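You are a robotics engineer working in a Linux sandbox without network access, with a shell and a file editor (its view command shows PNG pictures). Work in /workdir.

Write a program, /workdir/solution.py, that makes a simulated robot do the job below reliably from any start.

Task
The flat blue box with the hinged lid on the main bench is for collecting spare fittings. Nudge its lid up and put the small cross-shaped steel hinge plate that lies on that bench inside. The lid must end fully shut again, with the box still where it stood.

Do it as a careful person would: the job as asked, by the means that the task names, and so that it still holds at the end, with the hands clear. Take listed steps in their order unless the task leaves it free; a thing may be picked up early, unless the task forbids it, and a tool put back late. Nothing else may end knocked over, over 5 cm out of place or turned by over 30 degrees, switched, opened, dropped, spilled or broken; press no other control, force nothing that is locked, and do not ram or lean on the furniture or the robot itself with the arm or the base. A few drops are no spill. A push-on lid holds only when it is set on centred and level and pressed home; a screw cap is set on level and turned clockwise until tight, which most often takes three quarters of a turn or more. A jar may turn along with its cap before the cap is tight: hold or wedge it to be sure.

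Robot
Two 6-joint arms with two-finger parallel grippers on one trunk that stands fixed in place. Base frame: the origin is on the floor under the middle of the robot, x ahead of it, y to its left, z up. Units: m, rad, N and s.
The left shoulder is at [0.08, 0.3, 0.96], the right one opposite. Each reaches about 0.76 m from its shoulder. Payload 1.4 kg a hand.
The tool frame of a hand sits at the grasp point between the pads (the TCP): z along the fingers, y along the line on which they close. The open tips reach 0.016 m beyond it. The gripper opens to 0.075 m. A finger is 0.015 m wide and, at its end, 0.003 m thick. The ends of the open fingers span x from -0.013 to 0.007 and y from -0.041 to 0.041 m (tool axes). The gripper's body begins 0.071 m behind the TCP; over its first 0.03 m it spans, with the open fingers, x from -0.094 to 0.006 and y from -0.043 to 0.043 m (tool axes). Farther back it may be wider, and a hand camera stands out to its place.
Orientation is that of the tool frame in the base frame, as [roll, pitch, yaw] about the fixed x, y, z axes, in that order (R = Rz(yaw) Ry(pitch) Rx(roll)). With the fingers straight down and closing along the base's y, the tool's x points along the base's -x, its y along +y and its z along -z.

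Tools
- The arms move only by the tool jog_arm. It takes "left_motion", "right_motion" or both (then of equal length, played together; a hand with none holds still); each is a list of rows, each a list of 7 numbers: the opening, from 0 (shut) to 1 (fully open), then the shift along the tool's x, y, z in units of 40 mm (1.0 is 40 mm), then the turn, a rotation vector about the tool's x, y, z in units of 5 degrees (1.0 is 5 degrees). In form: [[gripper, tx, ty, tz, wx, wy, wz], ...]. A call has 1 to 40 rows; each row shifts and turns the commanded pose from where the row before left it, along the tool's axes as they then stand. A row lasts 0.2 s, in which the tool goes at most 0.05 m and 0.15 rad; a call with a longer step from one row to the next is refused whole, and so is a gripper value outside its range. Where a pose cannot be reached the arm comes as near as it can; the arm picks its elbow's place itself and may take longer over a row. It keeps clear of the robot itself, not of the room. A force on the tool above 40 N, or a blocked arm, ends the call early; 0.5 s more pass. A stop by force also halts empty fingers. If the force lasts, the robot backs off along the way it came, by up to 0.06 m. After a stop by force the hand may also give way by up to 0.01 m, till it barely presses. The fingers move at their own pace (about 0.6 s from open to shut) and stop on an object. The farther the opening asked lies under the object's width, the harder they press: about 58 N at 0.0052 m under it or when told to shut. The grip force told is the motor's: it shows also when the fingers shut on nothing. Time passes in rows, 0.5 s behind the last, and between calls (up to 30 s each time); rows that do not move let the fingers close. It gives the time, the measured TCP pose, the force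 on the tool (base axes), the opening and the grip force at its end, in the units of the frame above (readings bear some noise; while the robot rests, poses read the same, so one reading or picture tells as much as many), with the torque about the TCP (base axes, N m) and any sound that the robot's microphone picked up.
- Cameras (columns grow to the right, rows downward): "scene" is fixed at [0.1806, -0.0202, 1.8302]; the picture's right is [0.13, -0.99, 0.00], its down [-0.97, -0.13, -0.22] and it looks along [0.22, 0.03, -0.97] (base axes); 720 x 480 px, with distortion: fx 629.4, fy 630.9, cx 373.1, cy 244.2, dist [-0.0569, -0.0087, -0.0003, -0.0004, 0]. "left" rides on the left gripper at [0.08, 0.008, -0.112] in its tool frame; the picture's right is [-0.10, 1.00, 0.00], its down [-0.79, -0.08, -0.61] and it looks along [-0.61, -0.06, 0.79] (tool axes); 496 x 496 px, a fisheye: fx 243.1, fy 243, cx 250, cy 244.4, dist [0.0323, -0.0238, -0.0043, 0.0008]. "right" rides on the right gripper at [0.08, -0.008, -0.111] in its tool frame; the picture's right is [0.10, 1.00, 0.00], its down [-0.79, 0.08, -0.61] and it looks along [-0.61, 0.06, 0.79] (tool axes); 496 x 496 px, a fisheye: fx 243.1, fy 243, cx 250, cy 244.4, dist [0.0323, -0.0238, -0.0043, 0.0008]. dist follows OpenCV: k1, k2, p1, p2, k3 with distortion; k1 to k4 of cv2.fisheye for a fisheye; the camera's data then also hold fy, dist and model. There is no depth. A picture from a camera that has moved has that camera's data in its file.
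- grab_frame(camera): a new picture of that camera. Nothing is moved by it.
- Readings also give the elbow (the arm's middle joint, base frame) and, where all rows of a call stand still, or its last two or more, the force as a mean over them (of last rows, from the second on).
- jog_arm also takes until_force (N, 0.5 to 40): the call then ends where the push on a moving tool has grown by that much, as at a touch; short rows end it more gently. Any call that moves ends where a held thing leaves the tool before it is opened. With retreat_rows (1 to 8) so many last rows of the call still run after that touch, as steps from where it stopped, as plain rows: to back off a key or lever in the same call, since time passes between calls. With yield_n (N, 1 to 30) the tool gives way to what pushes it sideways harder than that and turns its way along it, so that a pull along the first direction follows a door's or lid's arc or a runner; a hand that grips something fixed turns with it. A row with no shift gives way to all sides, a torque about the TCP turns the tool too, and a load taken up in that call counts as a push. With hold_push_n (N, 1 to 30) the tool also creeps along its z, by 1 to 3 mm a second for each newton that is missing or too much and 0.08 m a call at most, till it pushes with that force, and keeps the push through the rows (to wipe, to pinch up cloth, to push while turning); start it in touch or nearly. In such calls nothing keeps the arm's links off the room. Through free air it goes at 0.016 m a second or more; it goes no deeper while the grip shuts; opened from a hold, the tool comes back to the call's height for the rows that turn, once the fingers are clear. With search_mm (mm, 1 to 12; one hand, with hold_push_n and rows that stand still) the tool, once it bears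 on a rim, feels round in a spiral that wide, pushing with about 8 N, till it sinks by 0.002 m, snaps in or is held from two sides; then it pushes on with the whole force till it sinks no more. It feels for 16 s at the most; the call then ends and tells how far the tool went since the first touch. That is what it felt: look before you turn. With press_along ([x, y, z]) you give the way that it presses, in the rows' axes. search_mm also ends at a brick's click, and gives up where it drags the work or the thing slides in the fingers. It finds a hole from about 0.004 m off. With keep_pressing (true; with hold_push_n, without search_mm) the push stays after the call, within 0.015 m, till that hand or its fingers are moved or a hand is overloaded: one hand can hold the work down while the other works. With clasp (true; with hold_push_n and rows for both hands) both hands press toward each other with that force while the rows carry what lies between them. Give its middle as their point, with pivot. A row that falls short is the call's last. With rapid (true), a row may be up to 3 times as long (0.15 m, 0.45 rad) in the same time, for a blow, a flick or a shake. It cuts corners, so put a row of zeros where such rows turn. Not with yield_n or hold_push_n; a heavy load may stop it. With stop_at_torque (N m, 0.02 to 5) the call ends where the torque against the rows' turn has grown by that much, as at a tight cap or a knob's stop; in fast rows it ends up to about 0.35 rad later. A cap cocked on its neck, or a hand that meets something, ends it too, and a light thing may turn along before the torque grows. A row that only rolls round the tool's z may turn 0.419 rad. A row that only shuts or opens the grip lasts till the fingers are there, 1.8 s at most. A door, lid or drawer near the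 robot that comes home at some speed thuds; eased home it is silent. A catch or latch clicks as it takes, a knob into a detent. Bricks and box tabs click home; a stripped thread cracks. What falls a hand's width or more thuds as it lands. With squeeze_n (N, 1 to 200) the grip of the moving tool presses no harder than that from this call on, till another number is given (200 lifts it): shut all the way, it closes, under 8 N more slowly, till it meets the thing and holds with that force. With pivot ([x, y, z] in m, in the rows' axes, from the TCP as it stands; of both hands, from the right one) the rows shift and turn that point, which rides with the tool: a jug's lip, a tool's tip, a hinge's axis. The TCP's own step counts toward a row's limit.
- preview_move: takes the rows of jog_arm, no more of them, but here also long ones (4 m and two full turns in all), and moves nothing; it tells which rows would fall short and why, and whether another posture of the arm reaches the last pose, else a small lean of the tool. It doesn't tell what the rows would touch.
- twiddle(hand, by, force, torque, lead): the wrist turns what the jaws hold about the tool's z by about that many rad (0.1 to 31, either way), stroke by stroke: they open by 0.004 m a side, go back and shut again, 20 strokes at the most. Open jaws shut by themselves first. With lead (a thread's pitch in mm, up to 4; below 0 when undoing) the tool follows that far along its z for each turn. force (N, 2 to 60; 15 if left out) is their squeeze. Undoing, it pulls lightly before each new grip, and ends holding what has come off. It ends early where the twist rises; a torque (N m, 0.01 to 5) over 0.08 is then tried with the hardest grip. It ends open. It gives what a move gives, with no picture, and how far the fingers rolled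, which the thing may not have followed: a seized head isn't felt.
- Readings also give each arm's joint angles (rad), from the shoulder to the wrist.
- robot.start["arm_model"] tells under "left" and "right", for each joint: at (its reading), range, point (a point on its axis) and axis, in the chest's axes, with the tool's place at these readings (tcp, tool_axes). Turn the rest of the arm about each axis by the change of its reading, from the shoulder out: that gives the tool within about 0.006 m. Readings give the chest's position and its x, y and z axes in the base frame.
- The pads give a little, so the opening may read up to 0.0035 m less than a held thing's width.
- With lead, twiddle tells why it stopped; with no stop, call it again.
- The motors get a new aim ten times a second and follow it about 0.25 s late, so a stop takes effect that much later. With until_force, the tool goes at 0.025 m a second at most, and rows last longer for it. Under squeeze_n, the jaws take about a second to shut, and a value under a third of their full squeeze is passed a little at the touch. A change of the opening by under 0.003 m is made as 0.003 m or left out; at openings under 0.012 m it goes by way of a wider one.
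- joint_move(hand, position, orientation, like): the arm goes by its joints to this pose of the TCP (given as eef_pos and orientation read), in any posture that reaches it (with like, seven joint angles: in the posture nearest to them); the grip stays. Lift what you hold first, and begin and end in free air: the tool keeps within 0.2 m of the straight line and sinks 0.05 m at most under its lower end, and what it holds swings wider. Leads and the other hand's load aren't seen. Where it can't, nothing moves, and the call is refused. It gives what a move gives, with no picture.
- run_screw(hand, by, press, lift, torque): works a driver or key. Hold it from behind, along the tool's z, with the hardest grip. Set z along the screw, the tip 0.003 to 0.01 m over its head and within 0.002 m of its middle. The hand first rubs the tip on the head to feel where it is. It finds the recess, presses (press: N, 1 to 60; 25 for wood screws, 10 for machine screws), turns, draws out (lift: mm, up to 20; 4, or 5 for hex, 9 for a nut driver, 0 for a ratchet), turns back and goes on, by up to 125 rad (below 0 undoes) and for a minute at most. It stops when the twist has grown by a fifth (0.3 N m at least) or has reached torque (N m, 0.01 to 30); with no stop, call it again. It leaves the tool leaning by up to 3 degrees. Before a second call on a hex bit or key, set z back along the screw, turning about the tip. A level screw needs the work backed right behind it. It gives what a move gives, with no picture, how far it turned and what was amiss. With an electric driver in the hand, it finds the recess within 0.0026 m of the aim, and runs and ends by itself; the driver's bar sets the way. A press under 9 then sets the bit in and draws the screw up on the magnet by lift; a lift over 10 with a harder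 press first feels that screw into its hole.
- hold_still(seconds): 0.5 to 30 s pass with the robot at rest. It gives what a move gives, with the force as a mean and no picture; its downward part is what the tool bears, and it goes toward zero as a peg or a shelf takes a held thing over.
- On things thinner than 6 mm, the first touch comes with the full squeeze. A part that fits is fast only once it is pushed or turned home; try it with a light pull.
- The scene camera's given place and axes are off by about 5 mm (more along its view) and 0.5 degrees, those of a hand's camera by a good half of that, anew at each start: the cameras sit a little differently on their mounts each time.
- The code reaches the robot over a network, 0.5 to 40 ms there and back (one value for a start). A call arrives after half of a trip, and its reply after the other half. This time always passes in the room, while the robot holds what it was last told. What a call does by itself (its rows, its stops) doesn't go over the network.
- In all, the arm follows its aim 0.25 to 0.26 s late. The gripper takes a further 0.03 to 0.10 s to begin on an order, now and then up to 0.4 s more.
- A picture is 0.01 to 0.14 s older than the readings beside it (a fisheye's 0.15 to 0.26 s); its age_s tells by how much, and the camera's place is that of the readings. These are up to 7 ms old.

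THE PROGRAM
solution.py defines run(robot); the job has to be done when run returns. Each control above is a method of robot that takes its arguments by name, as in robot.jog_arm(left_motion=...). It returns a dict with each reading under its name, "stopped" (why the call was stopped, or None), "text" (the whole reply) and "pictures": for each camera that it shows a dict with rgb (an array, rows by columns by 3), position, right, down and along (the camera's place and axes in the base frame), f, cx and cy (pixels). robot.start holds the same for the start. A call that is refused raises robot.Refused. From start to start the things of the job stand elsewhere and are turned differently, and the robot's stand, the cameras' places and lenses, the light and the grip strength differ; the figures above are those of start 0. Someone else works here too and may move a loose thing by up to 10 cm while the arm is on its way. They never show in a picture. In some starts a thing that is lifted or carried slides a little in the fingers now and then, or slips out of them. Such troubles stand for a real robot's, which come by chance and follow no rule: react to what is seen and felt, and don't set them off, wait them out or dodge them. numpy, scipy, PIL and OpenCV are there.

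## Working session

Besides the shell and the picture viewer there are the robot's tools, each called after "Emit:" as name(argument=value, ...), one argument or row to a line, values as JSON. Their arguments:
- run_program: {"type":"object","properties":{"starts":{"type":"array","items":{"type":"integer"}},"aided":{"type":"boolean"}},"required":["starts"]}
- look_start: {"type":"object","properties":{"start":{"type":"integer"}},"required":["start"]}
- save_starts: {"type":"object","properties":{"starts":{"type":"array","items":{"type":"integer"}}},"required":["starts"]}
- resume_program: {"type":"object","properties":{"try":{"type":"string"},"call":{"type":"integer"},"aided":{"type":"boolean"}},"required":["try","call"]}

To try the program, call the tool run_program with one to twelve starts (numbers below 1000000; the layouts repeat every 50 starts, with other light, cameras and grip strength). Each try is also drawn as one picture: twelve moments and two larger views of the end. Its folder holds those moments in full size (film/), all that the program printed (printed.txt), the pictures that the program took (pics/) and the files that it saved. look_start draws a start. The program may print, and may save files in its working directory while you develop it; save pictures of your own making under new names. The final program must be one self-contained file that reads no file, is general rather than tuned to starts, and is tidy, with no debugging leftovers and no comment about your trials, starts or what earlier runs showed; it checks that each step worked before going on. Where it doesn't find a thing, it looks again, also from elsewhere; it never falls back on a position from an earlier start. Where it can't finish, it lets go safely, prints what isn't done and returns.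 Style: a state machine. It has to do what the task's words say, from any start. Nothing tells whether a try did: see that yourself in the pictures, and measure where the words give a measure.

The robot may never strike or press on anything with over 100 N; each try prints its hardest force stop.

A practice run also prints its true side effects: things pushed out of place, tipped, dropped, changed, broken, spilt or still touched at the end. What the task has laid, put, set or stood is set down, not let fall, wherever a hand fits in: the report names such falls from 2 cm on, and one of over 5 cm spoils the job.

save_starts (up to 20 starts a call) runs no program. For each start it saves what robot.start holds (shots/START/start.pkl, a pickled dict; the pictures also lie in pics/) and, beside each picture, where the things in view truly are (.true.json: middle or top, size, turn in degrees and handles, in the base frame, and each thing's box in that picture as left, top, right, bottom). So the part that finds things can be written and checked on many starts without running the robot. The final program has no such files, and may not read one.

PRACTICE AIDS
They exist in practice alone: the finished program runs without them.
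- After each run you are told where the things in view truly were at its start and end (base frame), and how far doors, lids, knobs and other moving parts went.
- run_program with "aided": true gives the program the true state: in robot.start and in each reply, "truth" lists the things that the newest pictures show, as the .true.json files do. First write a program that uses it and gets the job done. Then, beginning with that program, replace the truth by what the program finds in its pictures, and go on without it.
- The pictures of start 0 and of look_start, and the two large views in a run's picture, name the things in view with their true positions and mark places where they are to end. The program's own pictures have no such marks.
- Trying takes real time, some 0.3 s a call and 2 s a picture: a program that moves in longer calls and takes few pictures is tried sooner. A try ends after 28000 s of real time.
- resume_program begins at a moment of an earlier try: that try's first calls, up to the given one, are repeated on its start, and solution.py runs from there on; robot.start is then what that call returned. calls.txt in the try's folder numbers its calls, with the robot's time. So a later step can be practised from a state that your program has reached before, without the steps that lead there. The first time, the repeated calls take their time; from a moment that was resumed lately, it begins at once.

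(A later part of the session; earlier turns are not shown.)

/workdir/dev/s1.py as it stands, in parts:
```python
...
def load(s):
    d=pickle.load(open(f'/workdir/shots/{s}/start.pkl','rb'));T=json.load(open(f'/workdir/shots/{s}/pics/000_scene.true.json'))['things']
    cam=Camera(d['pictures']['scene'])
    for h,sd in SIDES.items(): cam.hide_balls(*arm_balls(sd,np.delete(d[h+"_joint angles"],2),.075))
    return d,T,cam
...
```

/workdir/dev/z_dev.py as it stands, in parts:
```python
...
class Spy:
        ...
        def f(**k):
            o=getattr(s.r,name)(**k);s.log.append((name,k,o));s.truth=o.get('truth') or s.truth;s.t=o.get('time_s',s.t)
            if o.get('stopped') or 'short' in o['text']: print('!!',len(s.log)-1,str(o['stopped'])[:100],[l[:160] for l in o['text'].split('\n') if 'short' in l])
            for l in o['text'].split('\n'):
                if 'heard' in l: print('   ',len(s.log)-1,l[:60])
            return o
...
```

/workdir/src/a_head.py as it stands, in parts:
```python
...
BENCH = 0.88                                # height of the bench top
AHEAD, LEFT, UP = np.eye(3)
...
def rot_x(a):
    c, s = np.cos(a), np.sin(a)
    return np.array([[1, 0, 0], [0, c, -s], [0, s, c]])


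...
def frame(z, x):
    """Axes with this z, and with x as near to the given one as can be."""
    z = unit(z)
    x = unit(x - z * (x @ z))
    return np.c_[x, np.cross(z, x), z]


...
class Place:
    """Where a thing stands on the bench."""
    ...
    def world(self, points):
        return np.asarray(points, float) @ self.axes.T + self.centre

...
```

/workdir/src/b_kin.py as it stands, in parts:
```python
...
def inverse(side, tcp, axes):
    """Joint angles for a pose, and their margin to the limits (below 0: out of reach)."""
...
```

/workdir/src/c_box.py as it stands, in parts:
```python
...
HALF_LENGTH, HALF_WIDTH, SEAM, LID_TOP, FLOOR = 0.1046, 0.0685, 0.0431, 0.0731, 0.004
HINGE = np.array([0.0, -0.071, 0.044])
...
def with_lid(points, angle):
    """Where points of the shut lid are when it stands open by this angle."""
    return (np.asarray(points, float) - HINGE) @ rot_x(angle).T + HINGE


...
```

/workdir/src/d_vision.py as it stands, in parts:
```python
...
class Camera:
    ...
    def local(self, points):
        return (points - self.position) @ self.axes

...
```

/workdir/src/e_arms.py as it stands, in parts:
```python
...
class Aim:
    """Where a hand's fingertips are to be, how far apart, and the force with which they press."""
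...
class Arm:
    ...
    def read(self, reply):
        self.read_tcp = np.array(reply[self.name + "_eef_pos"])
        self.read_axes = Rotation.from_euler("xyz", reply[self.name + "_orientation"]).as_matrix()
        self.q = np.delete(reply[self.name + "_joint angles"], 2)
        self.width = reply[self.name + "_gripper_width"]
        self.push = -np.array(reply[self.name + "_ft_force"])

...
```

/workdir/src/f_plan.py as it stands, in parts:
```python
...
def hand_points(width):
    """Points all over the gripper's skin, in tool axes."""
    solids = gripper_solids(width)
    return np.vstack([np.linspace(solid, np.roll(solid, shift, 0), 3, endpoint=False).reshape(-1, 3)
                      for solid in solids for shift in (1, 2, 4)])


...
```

View /workdir/runs/057_start16/film.png

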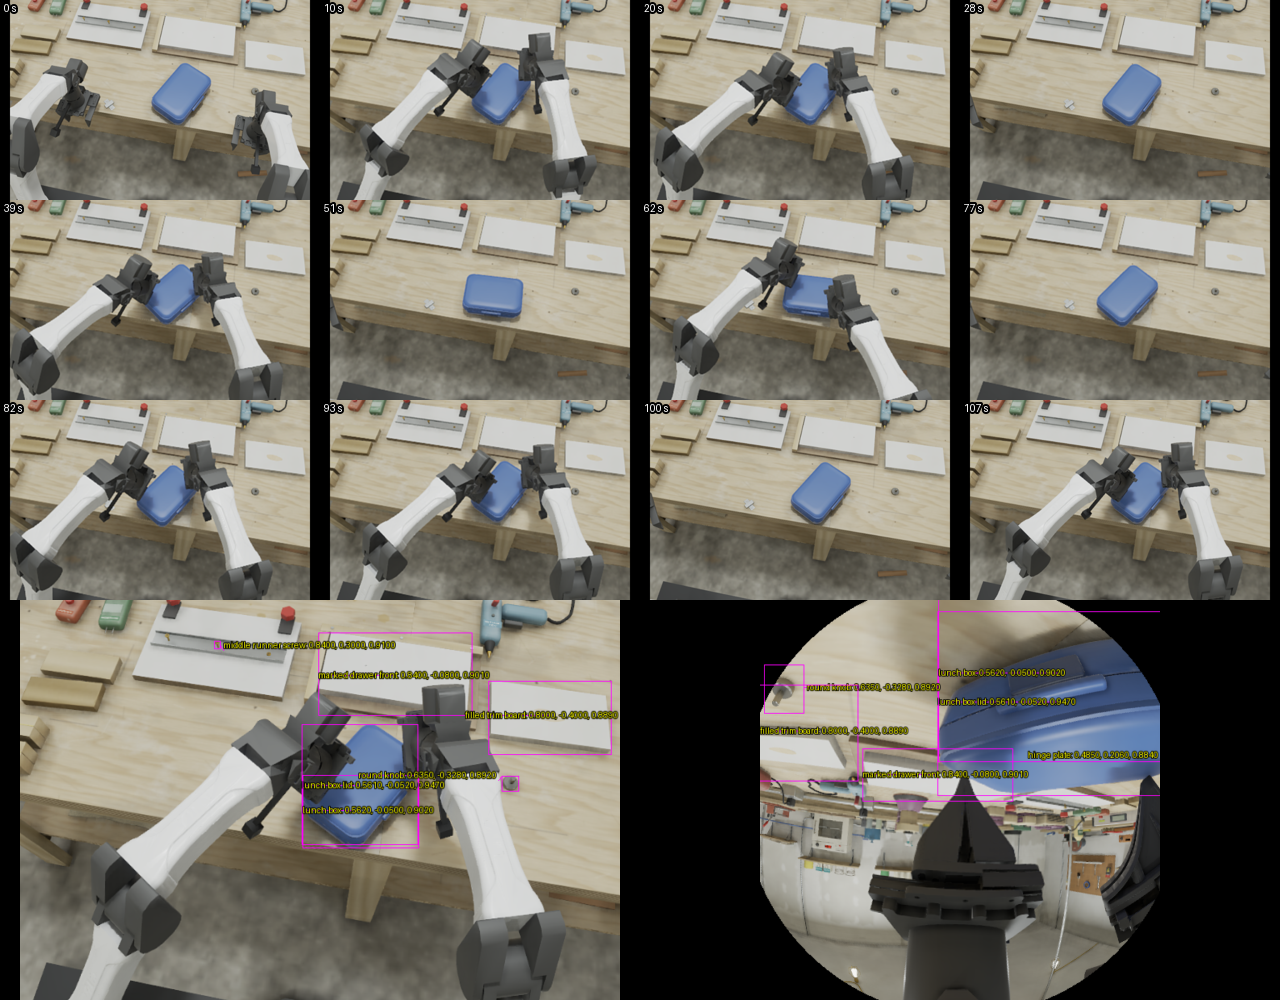

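```bash
cd /workdir; cat > dev/l5.py <<'E'
import sys,pickle,numpy as np
from scipy.spatial.transform import Rotation as Rot
np.set_printoptions(precision=3,suppress=True,linewidth=200)
L=pickle.load(open(f'runs/{sys.argv[1]}/log.pkl','rb'))
for i in range(int(sys.argv[2]),min(len(L),int(sys.argv[3])+1)):
    n,k,o=L[i]
    if 'left_eef_pos' not in o or n=='grab_frame': print(i,n,k);continue
    s=''
    for h in('left','right'):
        R=Rot.from_euler('xyz',o[h+'_orientation']).as_matrix();tip=np.array(o[h+'_eef_pos'])+R[:,2]*.016;m=k.get(h+'_motion')
        s+=' | %s n%s d%s tip %s F %s w%.0f'%(h[0],len(m) if m else 0,(R@np.sum(m,0)[1:4]*40).round() if m else '',((tip-[0,0,.88])*1e3).round(),np.round(o[h+'_ft_force']),o[h+'_gripper_width']*1e3)
    print(i,'t%.1f'%o['time_s'],s,(o['stopped'] or '')[:40])
E
python dev/l5.py 057_start16 59 66;python dev/l5.py 057_start16 73 80
```

```text
59 t82.0  | l n21 d[ -26. -466.   31.] tip [495.  71. 131.] F [-8.  4. -4.] w0 | r n21 d[ 52. 536.  39.] tip [581. -74. 115.] F [-7. -4. -4.] w0 
60 grab_frame {'camera': 'left'}
61 grab_frame {'camera': 'right'}
62 t83.2  | l n1 d[  2.  -4. -30.] tip [498.  66. 103.] F [ 2. -1.  2.] w0 | r n1 d[ -0.  -3. -29.] tip [584. -73.  85.] F [4. 2. 1.] w0 
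63 t83.9  | l n1 d[  1.  -1. -13.] tip [499.  65.  89.] F [-8.  5. -4.] w0 | r n1 d[ 1. -5.  3.] tip [586. -78.  83.] F [-0.  1.  0.] w0 
64 t84.6  | l n0 d tip [499.  65.  89.] F [-4.  3. -2.] w0 | r n1 d[-0. -0.  5.] tip [585. -79.  84.] F [ 5.  3. -0.] w0 
65 t85.4  | l n0 d tip [499.  65.  89.] F [-5.  2. -2.] w0 | r n1 d[0. 0. 4.] tip [585. -79.  88.] F [-1. -0. -2.] w0 
66 t86.8  | l n4 d[-22.  12. -62.] tip [498.  68.  79.] F [-5.  3. 11.] w0 | r n4 d[-28. -11. -81.] tip [581. -81.  79.] F [ 3.  3. 13.] w0 
73 t93.3  | l n2 d[15. 28.  1.] tip [518.  19.  80.] F [ 2. -1. 13.] w0 | r n2 d[ 1. 11.  1.] tip [ 611. -122.   79.] F [-5. -2.  8.] w0 
74 t94.7  | l n4 d[13. -9. 94.] tip [516.  13. 117.] F [-8.  5. -4.] w0 | r n4 d[ 18.   5. 111.] tip [ 611. -127.  121.] F [-10.  -3.  -5.] w0 
75 t99.7  | l n22 d[-472.  249.   49.] tip [294. 456. 122.] F [4. 2. 2.] w75 | r n22 d[-487. -143.   67.] tip [ 289. -489.  125.] F [ 2. -1.  1.] w75 
76 grab_frame {'camera': 'scene'}
77 t105.5  | l n23 d[ -45. -531.   31.] tip [521.  18. 118.] F [-10.   6.  -5.] w0 | r n23 d[113. 498.  53.] tip [ 608. -127.  128.] F [-4. -2. -2.] w0 
78 grab_frame {'camera': 'left'}
79 grab_frame {'camera': 'right'}
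80 t106.9  | l n1 d[ -3.  -2. -27.] tip [520.  16.  84.] F [ 0.  1. -0.] w0 | r n1 d[  0.  -1. -28.] tip [ 609. -127.   90.] F [-2. -1. -2.] w0 stopped in row 1 (left hand): the force 
```

```bash
cd /workdir; cat > dev/l6.py <<'E'
import sys,pickle,glob,numpy as np
from scipy.spatial.transform import Rotation as Rot
for d in sorted(glob.glob('runs/056_*'))+['runs/055_start22']:
    L=pickle.load(open(d+'/log.pkl','rb'));print(d);out=[]
    for i,(n,k,o) in enumerate(L):
        if n!='jog_arm' or 'left_motion' not in k or 'right_motion' not in k: continue
        T={h:np.array(o[h+'_eef_pos'])+Rot.from_euler('xyz',o[h+'_orientation']).as_matrix()[:,2]*.016 for h in('left','right')}
        lid=[x for x in o['truth'] if x['name']=='lunch box lid'][0]['now'];N=(o['left_ft_force'][1]-o['right_ft_force'][1])/2
        if N>3: out.append('%d:N%.0f s%.1f z%.0f l%.1f%s'%(i,N,np.linalg.norm(T['left']-T['right'])*1e3,((T['left'][2]+T['right'][2])/2-.88)*1e3,lid,' H' if 'heard' in o['text'] else ''))
    print('  ',' | '.join(out))
E
python dev/l6.py; sed -n 1,12p runs/056_start272/printed.txt | cut -c1-250
```

```text
runs/056_start122
   19:N5 s217.4 z60 l-0.0 | 20:N9 s214.1 z61 l-0.0 | 21:N14 s211.9 z62 l-0.0 | 22:N14 s211.5 z63 l-0.0 | 23:N14 s213.1 z59 l-0.0 | 24:N15 s214.4 z54 l0.0 | 25:N14 s215.1 z52 l0.0 | 26:N16 s212.9 z52 l1.1 | 27:N10 s215.2 z53 l2.7 | 28:N5 s215.6 z54 l2.7 | 29:N4 s217.2 z54 l2.9
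runs/056_start172
   19:N5 s216.3 z62 l-0.0 | 20:N8 s213.5 z63 l-0.0 | 21:N13 s210.3 z64 l-0.0 | 22:N13 s210.7 z64 l-0.0 | 23:N14 s212.5 z60 l-0.0 | 24:N14 s213.2 z57 l0.0 | 25:N14 s214.5 z53 l0.0 | 26:N15 s214.5 z52 l0.1 | 27:N14 s214.1 z52 l0.1 | 28:N14 s214.1 z52 l0.1 | 29:N17 s213.3 z52 l0.1 | 30:N19 s212.3 z52 l0.1 | 31:N20 s210.7 z52 l0.2 | 32:N22 s207.7 z53 l2.8 | 33:N15 s209.0 z55 l3.2 | 34:N7 s210.5 z55 l4.0
runs/056_start222
   19:N5 s217.0 z60 l-0.0 | 20:N9 s213.4 z62 l-0.0 | 21:N14 s209.2 z66 l-0.0 | 22:N13 s210.3 z65 l-0.0 | 23:N14 s212.3 z60 l-0.0 | 24:N13 s213.2 z57 l-0.0 | 25:N13 s212.2 z52 l1.2 | 26:N8 s213.6 z54 l2.6 | 27:N5 s214.4 z54 l2.8
runs/056_start272
   19:N6 s217.5 z59 l-0.0 | 20:N10 s214.6 z60 l-0.0 | 21:N13 s212.2 z61 l-0.0 | 22:N14 s211.8 z61 l-0.0 | 23:N13 s213.8 z57 l-0.0 | 24:N14 s214.7 z53 l0.0 | 25:N14 s214.2 z51 l0.1 | 26:N15 s214.2 z52 l0.1 | 27:N14 s214.5 z52 l0.1 | 28:N17 s213.3 z52 l0.1 | 29:N17 s212.7 z52 l0.1 | 30:N21 s210.9 z52 l0.1 | 31:N22 s209.6 z52 l0.1 | 32:N23 s208.1 z52 l0.2 | 33:N26 s205.3 z52 l1.3 | 34:N18 s203.6 z56 l5.4 | 35:N10 s205.4 z57 l6.3
runs/056_start322
   19:N4 s217.4 z62 l-0.0 | 20:N9 s214.0 z63 l-0.0 | 21:N13 s210.7 z65 l-0.0 | 22:N14 s210.4 z66 l-0.0 | 23:N14 s211.9 z62 l-0.0 | 24:N14 s213.6 z58 l-0.0 | 25:N14 s214.9 z52 l0.1 | 26:N14 s215.2 z52 l0.1 | 27:N13 s215.2 z52 l0.1 | 28:N14 s215.5 z52 l0.1 | 29:N16 s214.1 z52 l0.1 | 30:N17 s213.4 z52 l0.1 | 31:N20 s211.3 z52 l0.1 | 32:N22 s210.3 z52 l0.1 | 33:N23 s208.9 z52 l0.1 | 34:N27 s207.6 z52 l0.2 | 35:N28 s204.4 z53 l1.2 | 36:N18 s203.3 z57 l4.7 | 37:N9 s205.6 z57 l5.7
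runs/056_start372
   19:N6 s216.3 z63 l-0.0 | 20:N10 s211.6 z67 l-0.0 | 21:N13 s208.4 z70 l-0.0 | 22:N14 s209.9 z67 l-0.0 | 23:N14 s211.3 z64 l-0.0 | 24:N14 s212.6 z61 l-0.0 | 25:N14 s213.9 z56 l0.0 | 26:N14 s214.9 z52 l0.1 | 27:N15 s214.9 z52 l0.1 | 28:N14 s214.7 z52 l0.1 | 29:N16 s213.7 z52 l0.1 | 30:N19 s212.7 z52 l0.1 | 31:N21 s211.1 z52 l0.1 | 32:N22 s209.8 z52 l0.1 | 33:N23 s208.7 z52 l0.1 | 34:N27 s207.2 z53 l0.2 | 35:N28 s203.0 z54 l3.0 | 36:N20 s203.1 z57 l4.7 | 37:N11 s205.5 z58 l5.8
runs/056_start422
   20:N6 s217.2 z59 l-0.0 | 21:N10 s213.5 z62 l-0.0 | 22:N12 s210.5 z63 l-0.0 | 23:N13 s211.3 z63 l-0.0 | 24:N14 s212.0 z60 l-0.0 | 25:N14 s213.9 z56 l-0.0 | 26:N14 s213.8 z52 l0.1 | 27:N14 s214.3 z52 l0.1 | 28:N15 s214.5 z52 l0.1 | 29:N14 s214.9 z52 l0.1 | 30:N17 s213.6 z52 l0.1 | 31:N17 s209.4 z53 l2.9 | 32:N12 s211.0 z54 l2.7 | 33:N6 s212.5 z54 l3.3
runs/056_start72
   19:N5 s217.7 z60 l-0.0 | 20:N9 s214.6 z61 l-0.0 | 21:N13 s211.4 z64 l-0.0 | 22:N14 s212.3 z62 l-0.0 | 23:N13 s213.5 z59 l-0.0 | 24:N14 s213.9 z56 l0.0 | 25:N14 s215.0 z52 l0.1 | 26:N14 s215.0 z52 l0.1 | 27:N14 s214.9 z52 l0.1 | 28:N16 s214.0 z52 l0.1 | 29:N18 s212.4 z52 l0.1 | 30:N19 s211.4 z52 l0.1 | 31:N21 s210.0 z52 l0.1 | 32:N25 s208.7 z52 l0.2 | 33:N25 s204.3 z54 l2.9 | 34:N17 s207.5 z55 l3.0 | 35:N11 s210.7 z55 l3.5
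runs/055_start22
   19:N5 s217.5 z60 l-0.0 | 20:N8 s212.5 z65 l-0.0 | 21:N14 s209.1 z67 l-0.0 | 22:N13 s209.7 z66 l-0.0 | 23:N13 s211.4 z62 l-0.0 | 24:N14 s213.0 z58 l-0.0 | 25:N13 s212.8 z53 l1.2 | 30:N11 s210.5 z55 l3.1 | 31:N7 s212.4 z55 l3.6
54/1 54/3 50/3 47/5 43/5 43/6 42/7 | 49/2 49/3 44/5 41/6 40/7 40/6 39/7 |
down 27 lid 0.1 0 [-1. -0.] 1 | 103 25 42 F 14 -3 7 lag 64 | -103 28 39 F -15 -4 7 lag 58
N24 33 lid 1.3 0 [-1. -0.] 1 | 97 35 44 F 26 4 7 lag 102 | -100 33 41 F -27 4 7 lag 89
```

```bash
cd /workdir; cat > dev/g10.py <<'E'
import os
exec(''.join(open(f'/workdir/src/{f}').read() for f in sorted(os.listdir('/workdir/src')) if f.endswith('.py')))
def side_aim(box,side,corner,tilt,swing,width):
    out,back=side*box.axes[:,0],-box.axes[:,1]
    axes=frame(-out*np.sin(tilt)+np.cos(tilt)*(back*np.sin(swing)-UP*np.cos(swing)),-out)
    contact=np.array([.005,-np.sign(axes[:,1]@(back+UP))*(width/2+.0015),0])
    return Aim(box.world(corner)-axes@contact,axes,width,contact=contact)
def fingerpts(w,s):
    P=[]
    for z in np.arange(.016,-.046,-.002):
        for x in np.linspace(.006,-.006-(.016-z)*.97,8):
            for t in(0,.003+(.016-z)*.34): P.append([x,s*(w/2+t),z])
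    return np.array(P)
def lidrange(box,aim,side):
    """lid angles at which the lid lies free between the fingers"""
    s=np.sign(aim.contact[1]);lo,hi=[box.local(fingerpts(aim.width,k)@aim.axes.T+aim.tcp) for k in(s,-s)]
    def inside(P,a,wall):
        Q=with_lid(P,-a);m=(abs(Q[:,0])<HALF_LENGTH)&(abs(Q[:,1])<HALF_WIDTH)&(Q[:,2]>SEAM)&(Q[:,2]<LID_TOP)
        m&=np.hypot(np.maximum(abs(Q[:,0])-.081,0),np.maximum(abs(Q[:,1])-.045,0))<.0237
        cav=(abs(Q[:,0])<HALF_LENGTH-.004)&(abs(Q[:,1])<HALF_WIDTH-.004)&(Q[:,2]<LID_TOP-.005)
        return (m&~cav).any()
    A=np.arange(0,140,1.);l=[a for a in A if inside(lo,np.radians(a),1)];h=[a for a in A if inside(hi,np.radians(a),1)]
    return (max(l) if l else None,min(h) if h else None,max(h) if h else None)
if __name__=='__main__':
  for bx in(.47,.55):
    box=Place(bx,0,np.pi/2);print('box x',bx)
    for ang,r,dep in((0,.105,0),(15,.1,.018),(45,.09,.018),(70,.08,.018),(90,.075,.018)):
        for tilt in(50,60):
            o=[]
            for sw in(40,25,10,-5):
                c=HINGE+rot_x(np.radians(ang))@[0,r,0]+[-(HALF_LENGTH-dep),0,-.006*(ang==0)]
                a=side_aim(box,-1,c,np.radians(tilt),np.radians(sw),.075);q,m=inverse(-1,a.tcp,a.axes)
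                o.append('sw%d m%.2f low%.0f %s'%(sw,m,((hand_points(.075)@a.axes.T+a.tcp)[:,2].min()-BENCH)*1e3,lidrange(box,a,-1) if bx<.5 else ''))
            print(ang,tilt,' | '.join(o))
E
python dev/g10.py
```

```text
box x 0.47
0 50 sw40 m0.41 low12 (None, np.float64(17.0), np.float64(46.0)) | sw25 m0.40 low11 (None, np.float64(0.0), np.float64(41.0)) | sw10 m0.40 low11 (None, np.float64(0.0), np.float64(19.0)) | sw-5 m0.40 low4 (None, None, None)
0 60 sw40 m0.44 low-2 (None, np.float64(17.0), np.float64(46.0)) | sw25 m0.43 low-7 (None, np.float64(0.0), np.float64(41.0)) | sw10 m0.43 low-10 (None, np.float64(0.0), np.float64(19.0)) | sw-5 m0.43 low-17 (None, None, None)
15 50 sw40 m0.36 low44 (np.float64(20.0), np.float64(42.0), np.float64(69.0)) | sw25 m0.34 low43 (np.float64(22.0), np.float64(34.0), np.float64(73.0)) | sw10 m0.33 low42 (np.float64(23.0), np.float64(4.0), np.float64(77.0)) | sw-5 m0.34 low36 (np.float64(24.0), np.float64(0.0), np.float64(78.0))
15 60 sw40 m0.37 low30 (np.float64(19.0), np.float64(42.0), np.float64(70.0)) | sw25 m0.36 low25 (np.float64(20.0), np.float64(31.0), np.float64(73.0)) | sw10 m0.34 low22 (np.float64(21.0), np.float64(0.0), np.float64(76.0)) | sw-5 m0.34 low15 (np.float64(21.0), np.float64(0.0), np.float64(73.0))
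45 50 sw40 m0.37 low82 (np.float64(47.0), np.float64(70.0), np.float64(92.0)) | sw25 m0.35 low81 (np.float64(49.0), np.float64(75.0), np.float64(99.0)) | sw10 m0.35 low80 (np.float64(51.0), np.float64(77.0), np.float64(105.0)) | sw-5 m0.24 low74 (np.float64(53.0), np.float64(68.0), np.float64(110.0))
45 60 sw40 m0.38 low68 (np.float64(46.0), np.float64(71.0), np.float64(94.0)) | sw25 m0.37 low62 (np.float64(48.0), np.float64(75.0), np.float64(101.0)) | sw10 m0.36 low60 (np.float64(49.0), np.float64(77.0), np.float64(107.0)) | sw-5 m0.35 low53 (np.float64(51.0), np.float64(66.0), np.float64(112.0))
70 50 sw40 m0.38 low94 (np.float64(74.0), np.float64(88.0), np.float64(107.0)) | sw25 m0.36 low93 (np.float64(72.0), np.float64(94.0), np.float64(116.0)) | sw10 m0.36 low92 (np.float64(73.0), np.float64(99.0), np.float64(124.0)) | sw-5 m-0.13 low85 (np.float64(75.0), np.float64(104.0), np.float64(132.0))
70 60 sw40 m0.39 low79 (np.float64(75.0), np.float64(89.0), np.float64(109.0)) | sw25 m0.37 low74 (np.float64(72.0), np.float64(95.0), np.float64(118.0)) | sw10 m0.36 low71 (np.float64(72.0), np.float64(100.0), np.float64(126.0)) | sw-5 m0.15 low64 (np.float64(74.0), np.float64(105.0), np.float64(134.0))
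90 50 sw40 m0.39 low93 (np.float64(96.0), np.float64(102.0), np.float64(117.0)) | sw25 m0.37 low92 (np.float64(95.0), np.float64(107.0), np.float64(126.0)) | sw10 m0.19 low92 (np.float64(93.0), np.float64(112.0), np.float64(136.0)) | sw-5 m-0.20 low85 (np.float64(92.0), np.float64(118.0), np.float64(139.0))
90 60 sw40 m0.40 low79 (np.float64(98.0), np.float64(102.0), np.float64(119.0)) | sw25 m0.38 low74 (np.float64(96.0), np.float64(107.0), np.float64(128.0)) | sw10 m0.25 low71 (np.float64(94.0), np.float64(113.0), np.float64(137.0)) | sw-5 m-0.09 low64 (np.float64(92.0), np.float64(120.0), np.float64(139.0))
box x 0.55
0 50 sw40 m0.42 low12  | sw25 m0.42 low11  | sw10 m0.41 low11  | sw-5 m0.24 low4 
0 60 sw40 m0.45 low-2  | sw25 m0.44 low-7  | sw10 m0.44 low-10  | sw-5 m0.33 low-17 
15 50 sw40 m0.38 low44  | sw25 m0.37 low43  | sw10 m0.36 low42  | sw-5 m0.09 low36 
15 60 sw40 m0.39 low30  | sw25 m0.38 low25  | sw10 m0.37 low22  | sw-5 m0.26 low15 
45 50 sw40 m0.39 low82  | sw25 m0.37 low81  | sw10 m-0.01 low80  | sw-5 m-0.30 low74 
45 60 sw40 m0.40 low68  | sw25 m0.37 low62  | sw10 m0.13 low60  | sw-5 m-0.19 low53 
70 50 sw40 m0.39 low94  | sw25 m-0.01 low93  | sw10 m-0.32 low92  | sw-5 m-0.63 low85 
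70 60 sw40 m0.34 low79  | sw25 m-0.02 low74  | sw10 m-0.27 low71  | sw-5 m-0.52 low64 
90 50 sw40 m0.23 low93  | sw25 m-0.21 low92  | sw10 m-0.54 low92  | sw-5 m-0.87 low85 
90 60 sw40 m0.11 low79  | sw25 m-0.23 low74  | sw10 m-0.50 low71  | sw-5 m-0.75 low64 
```

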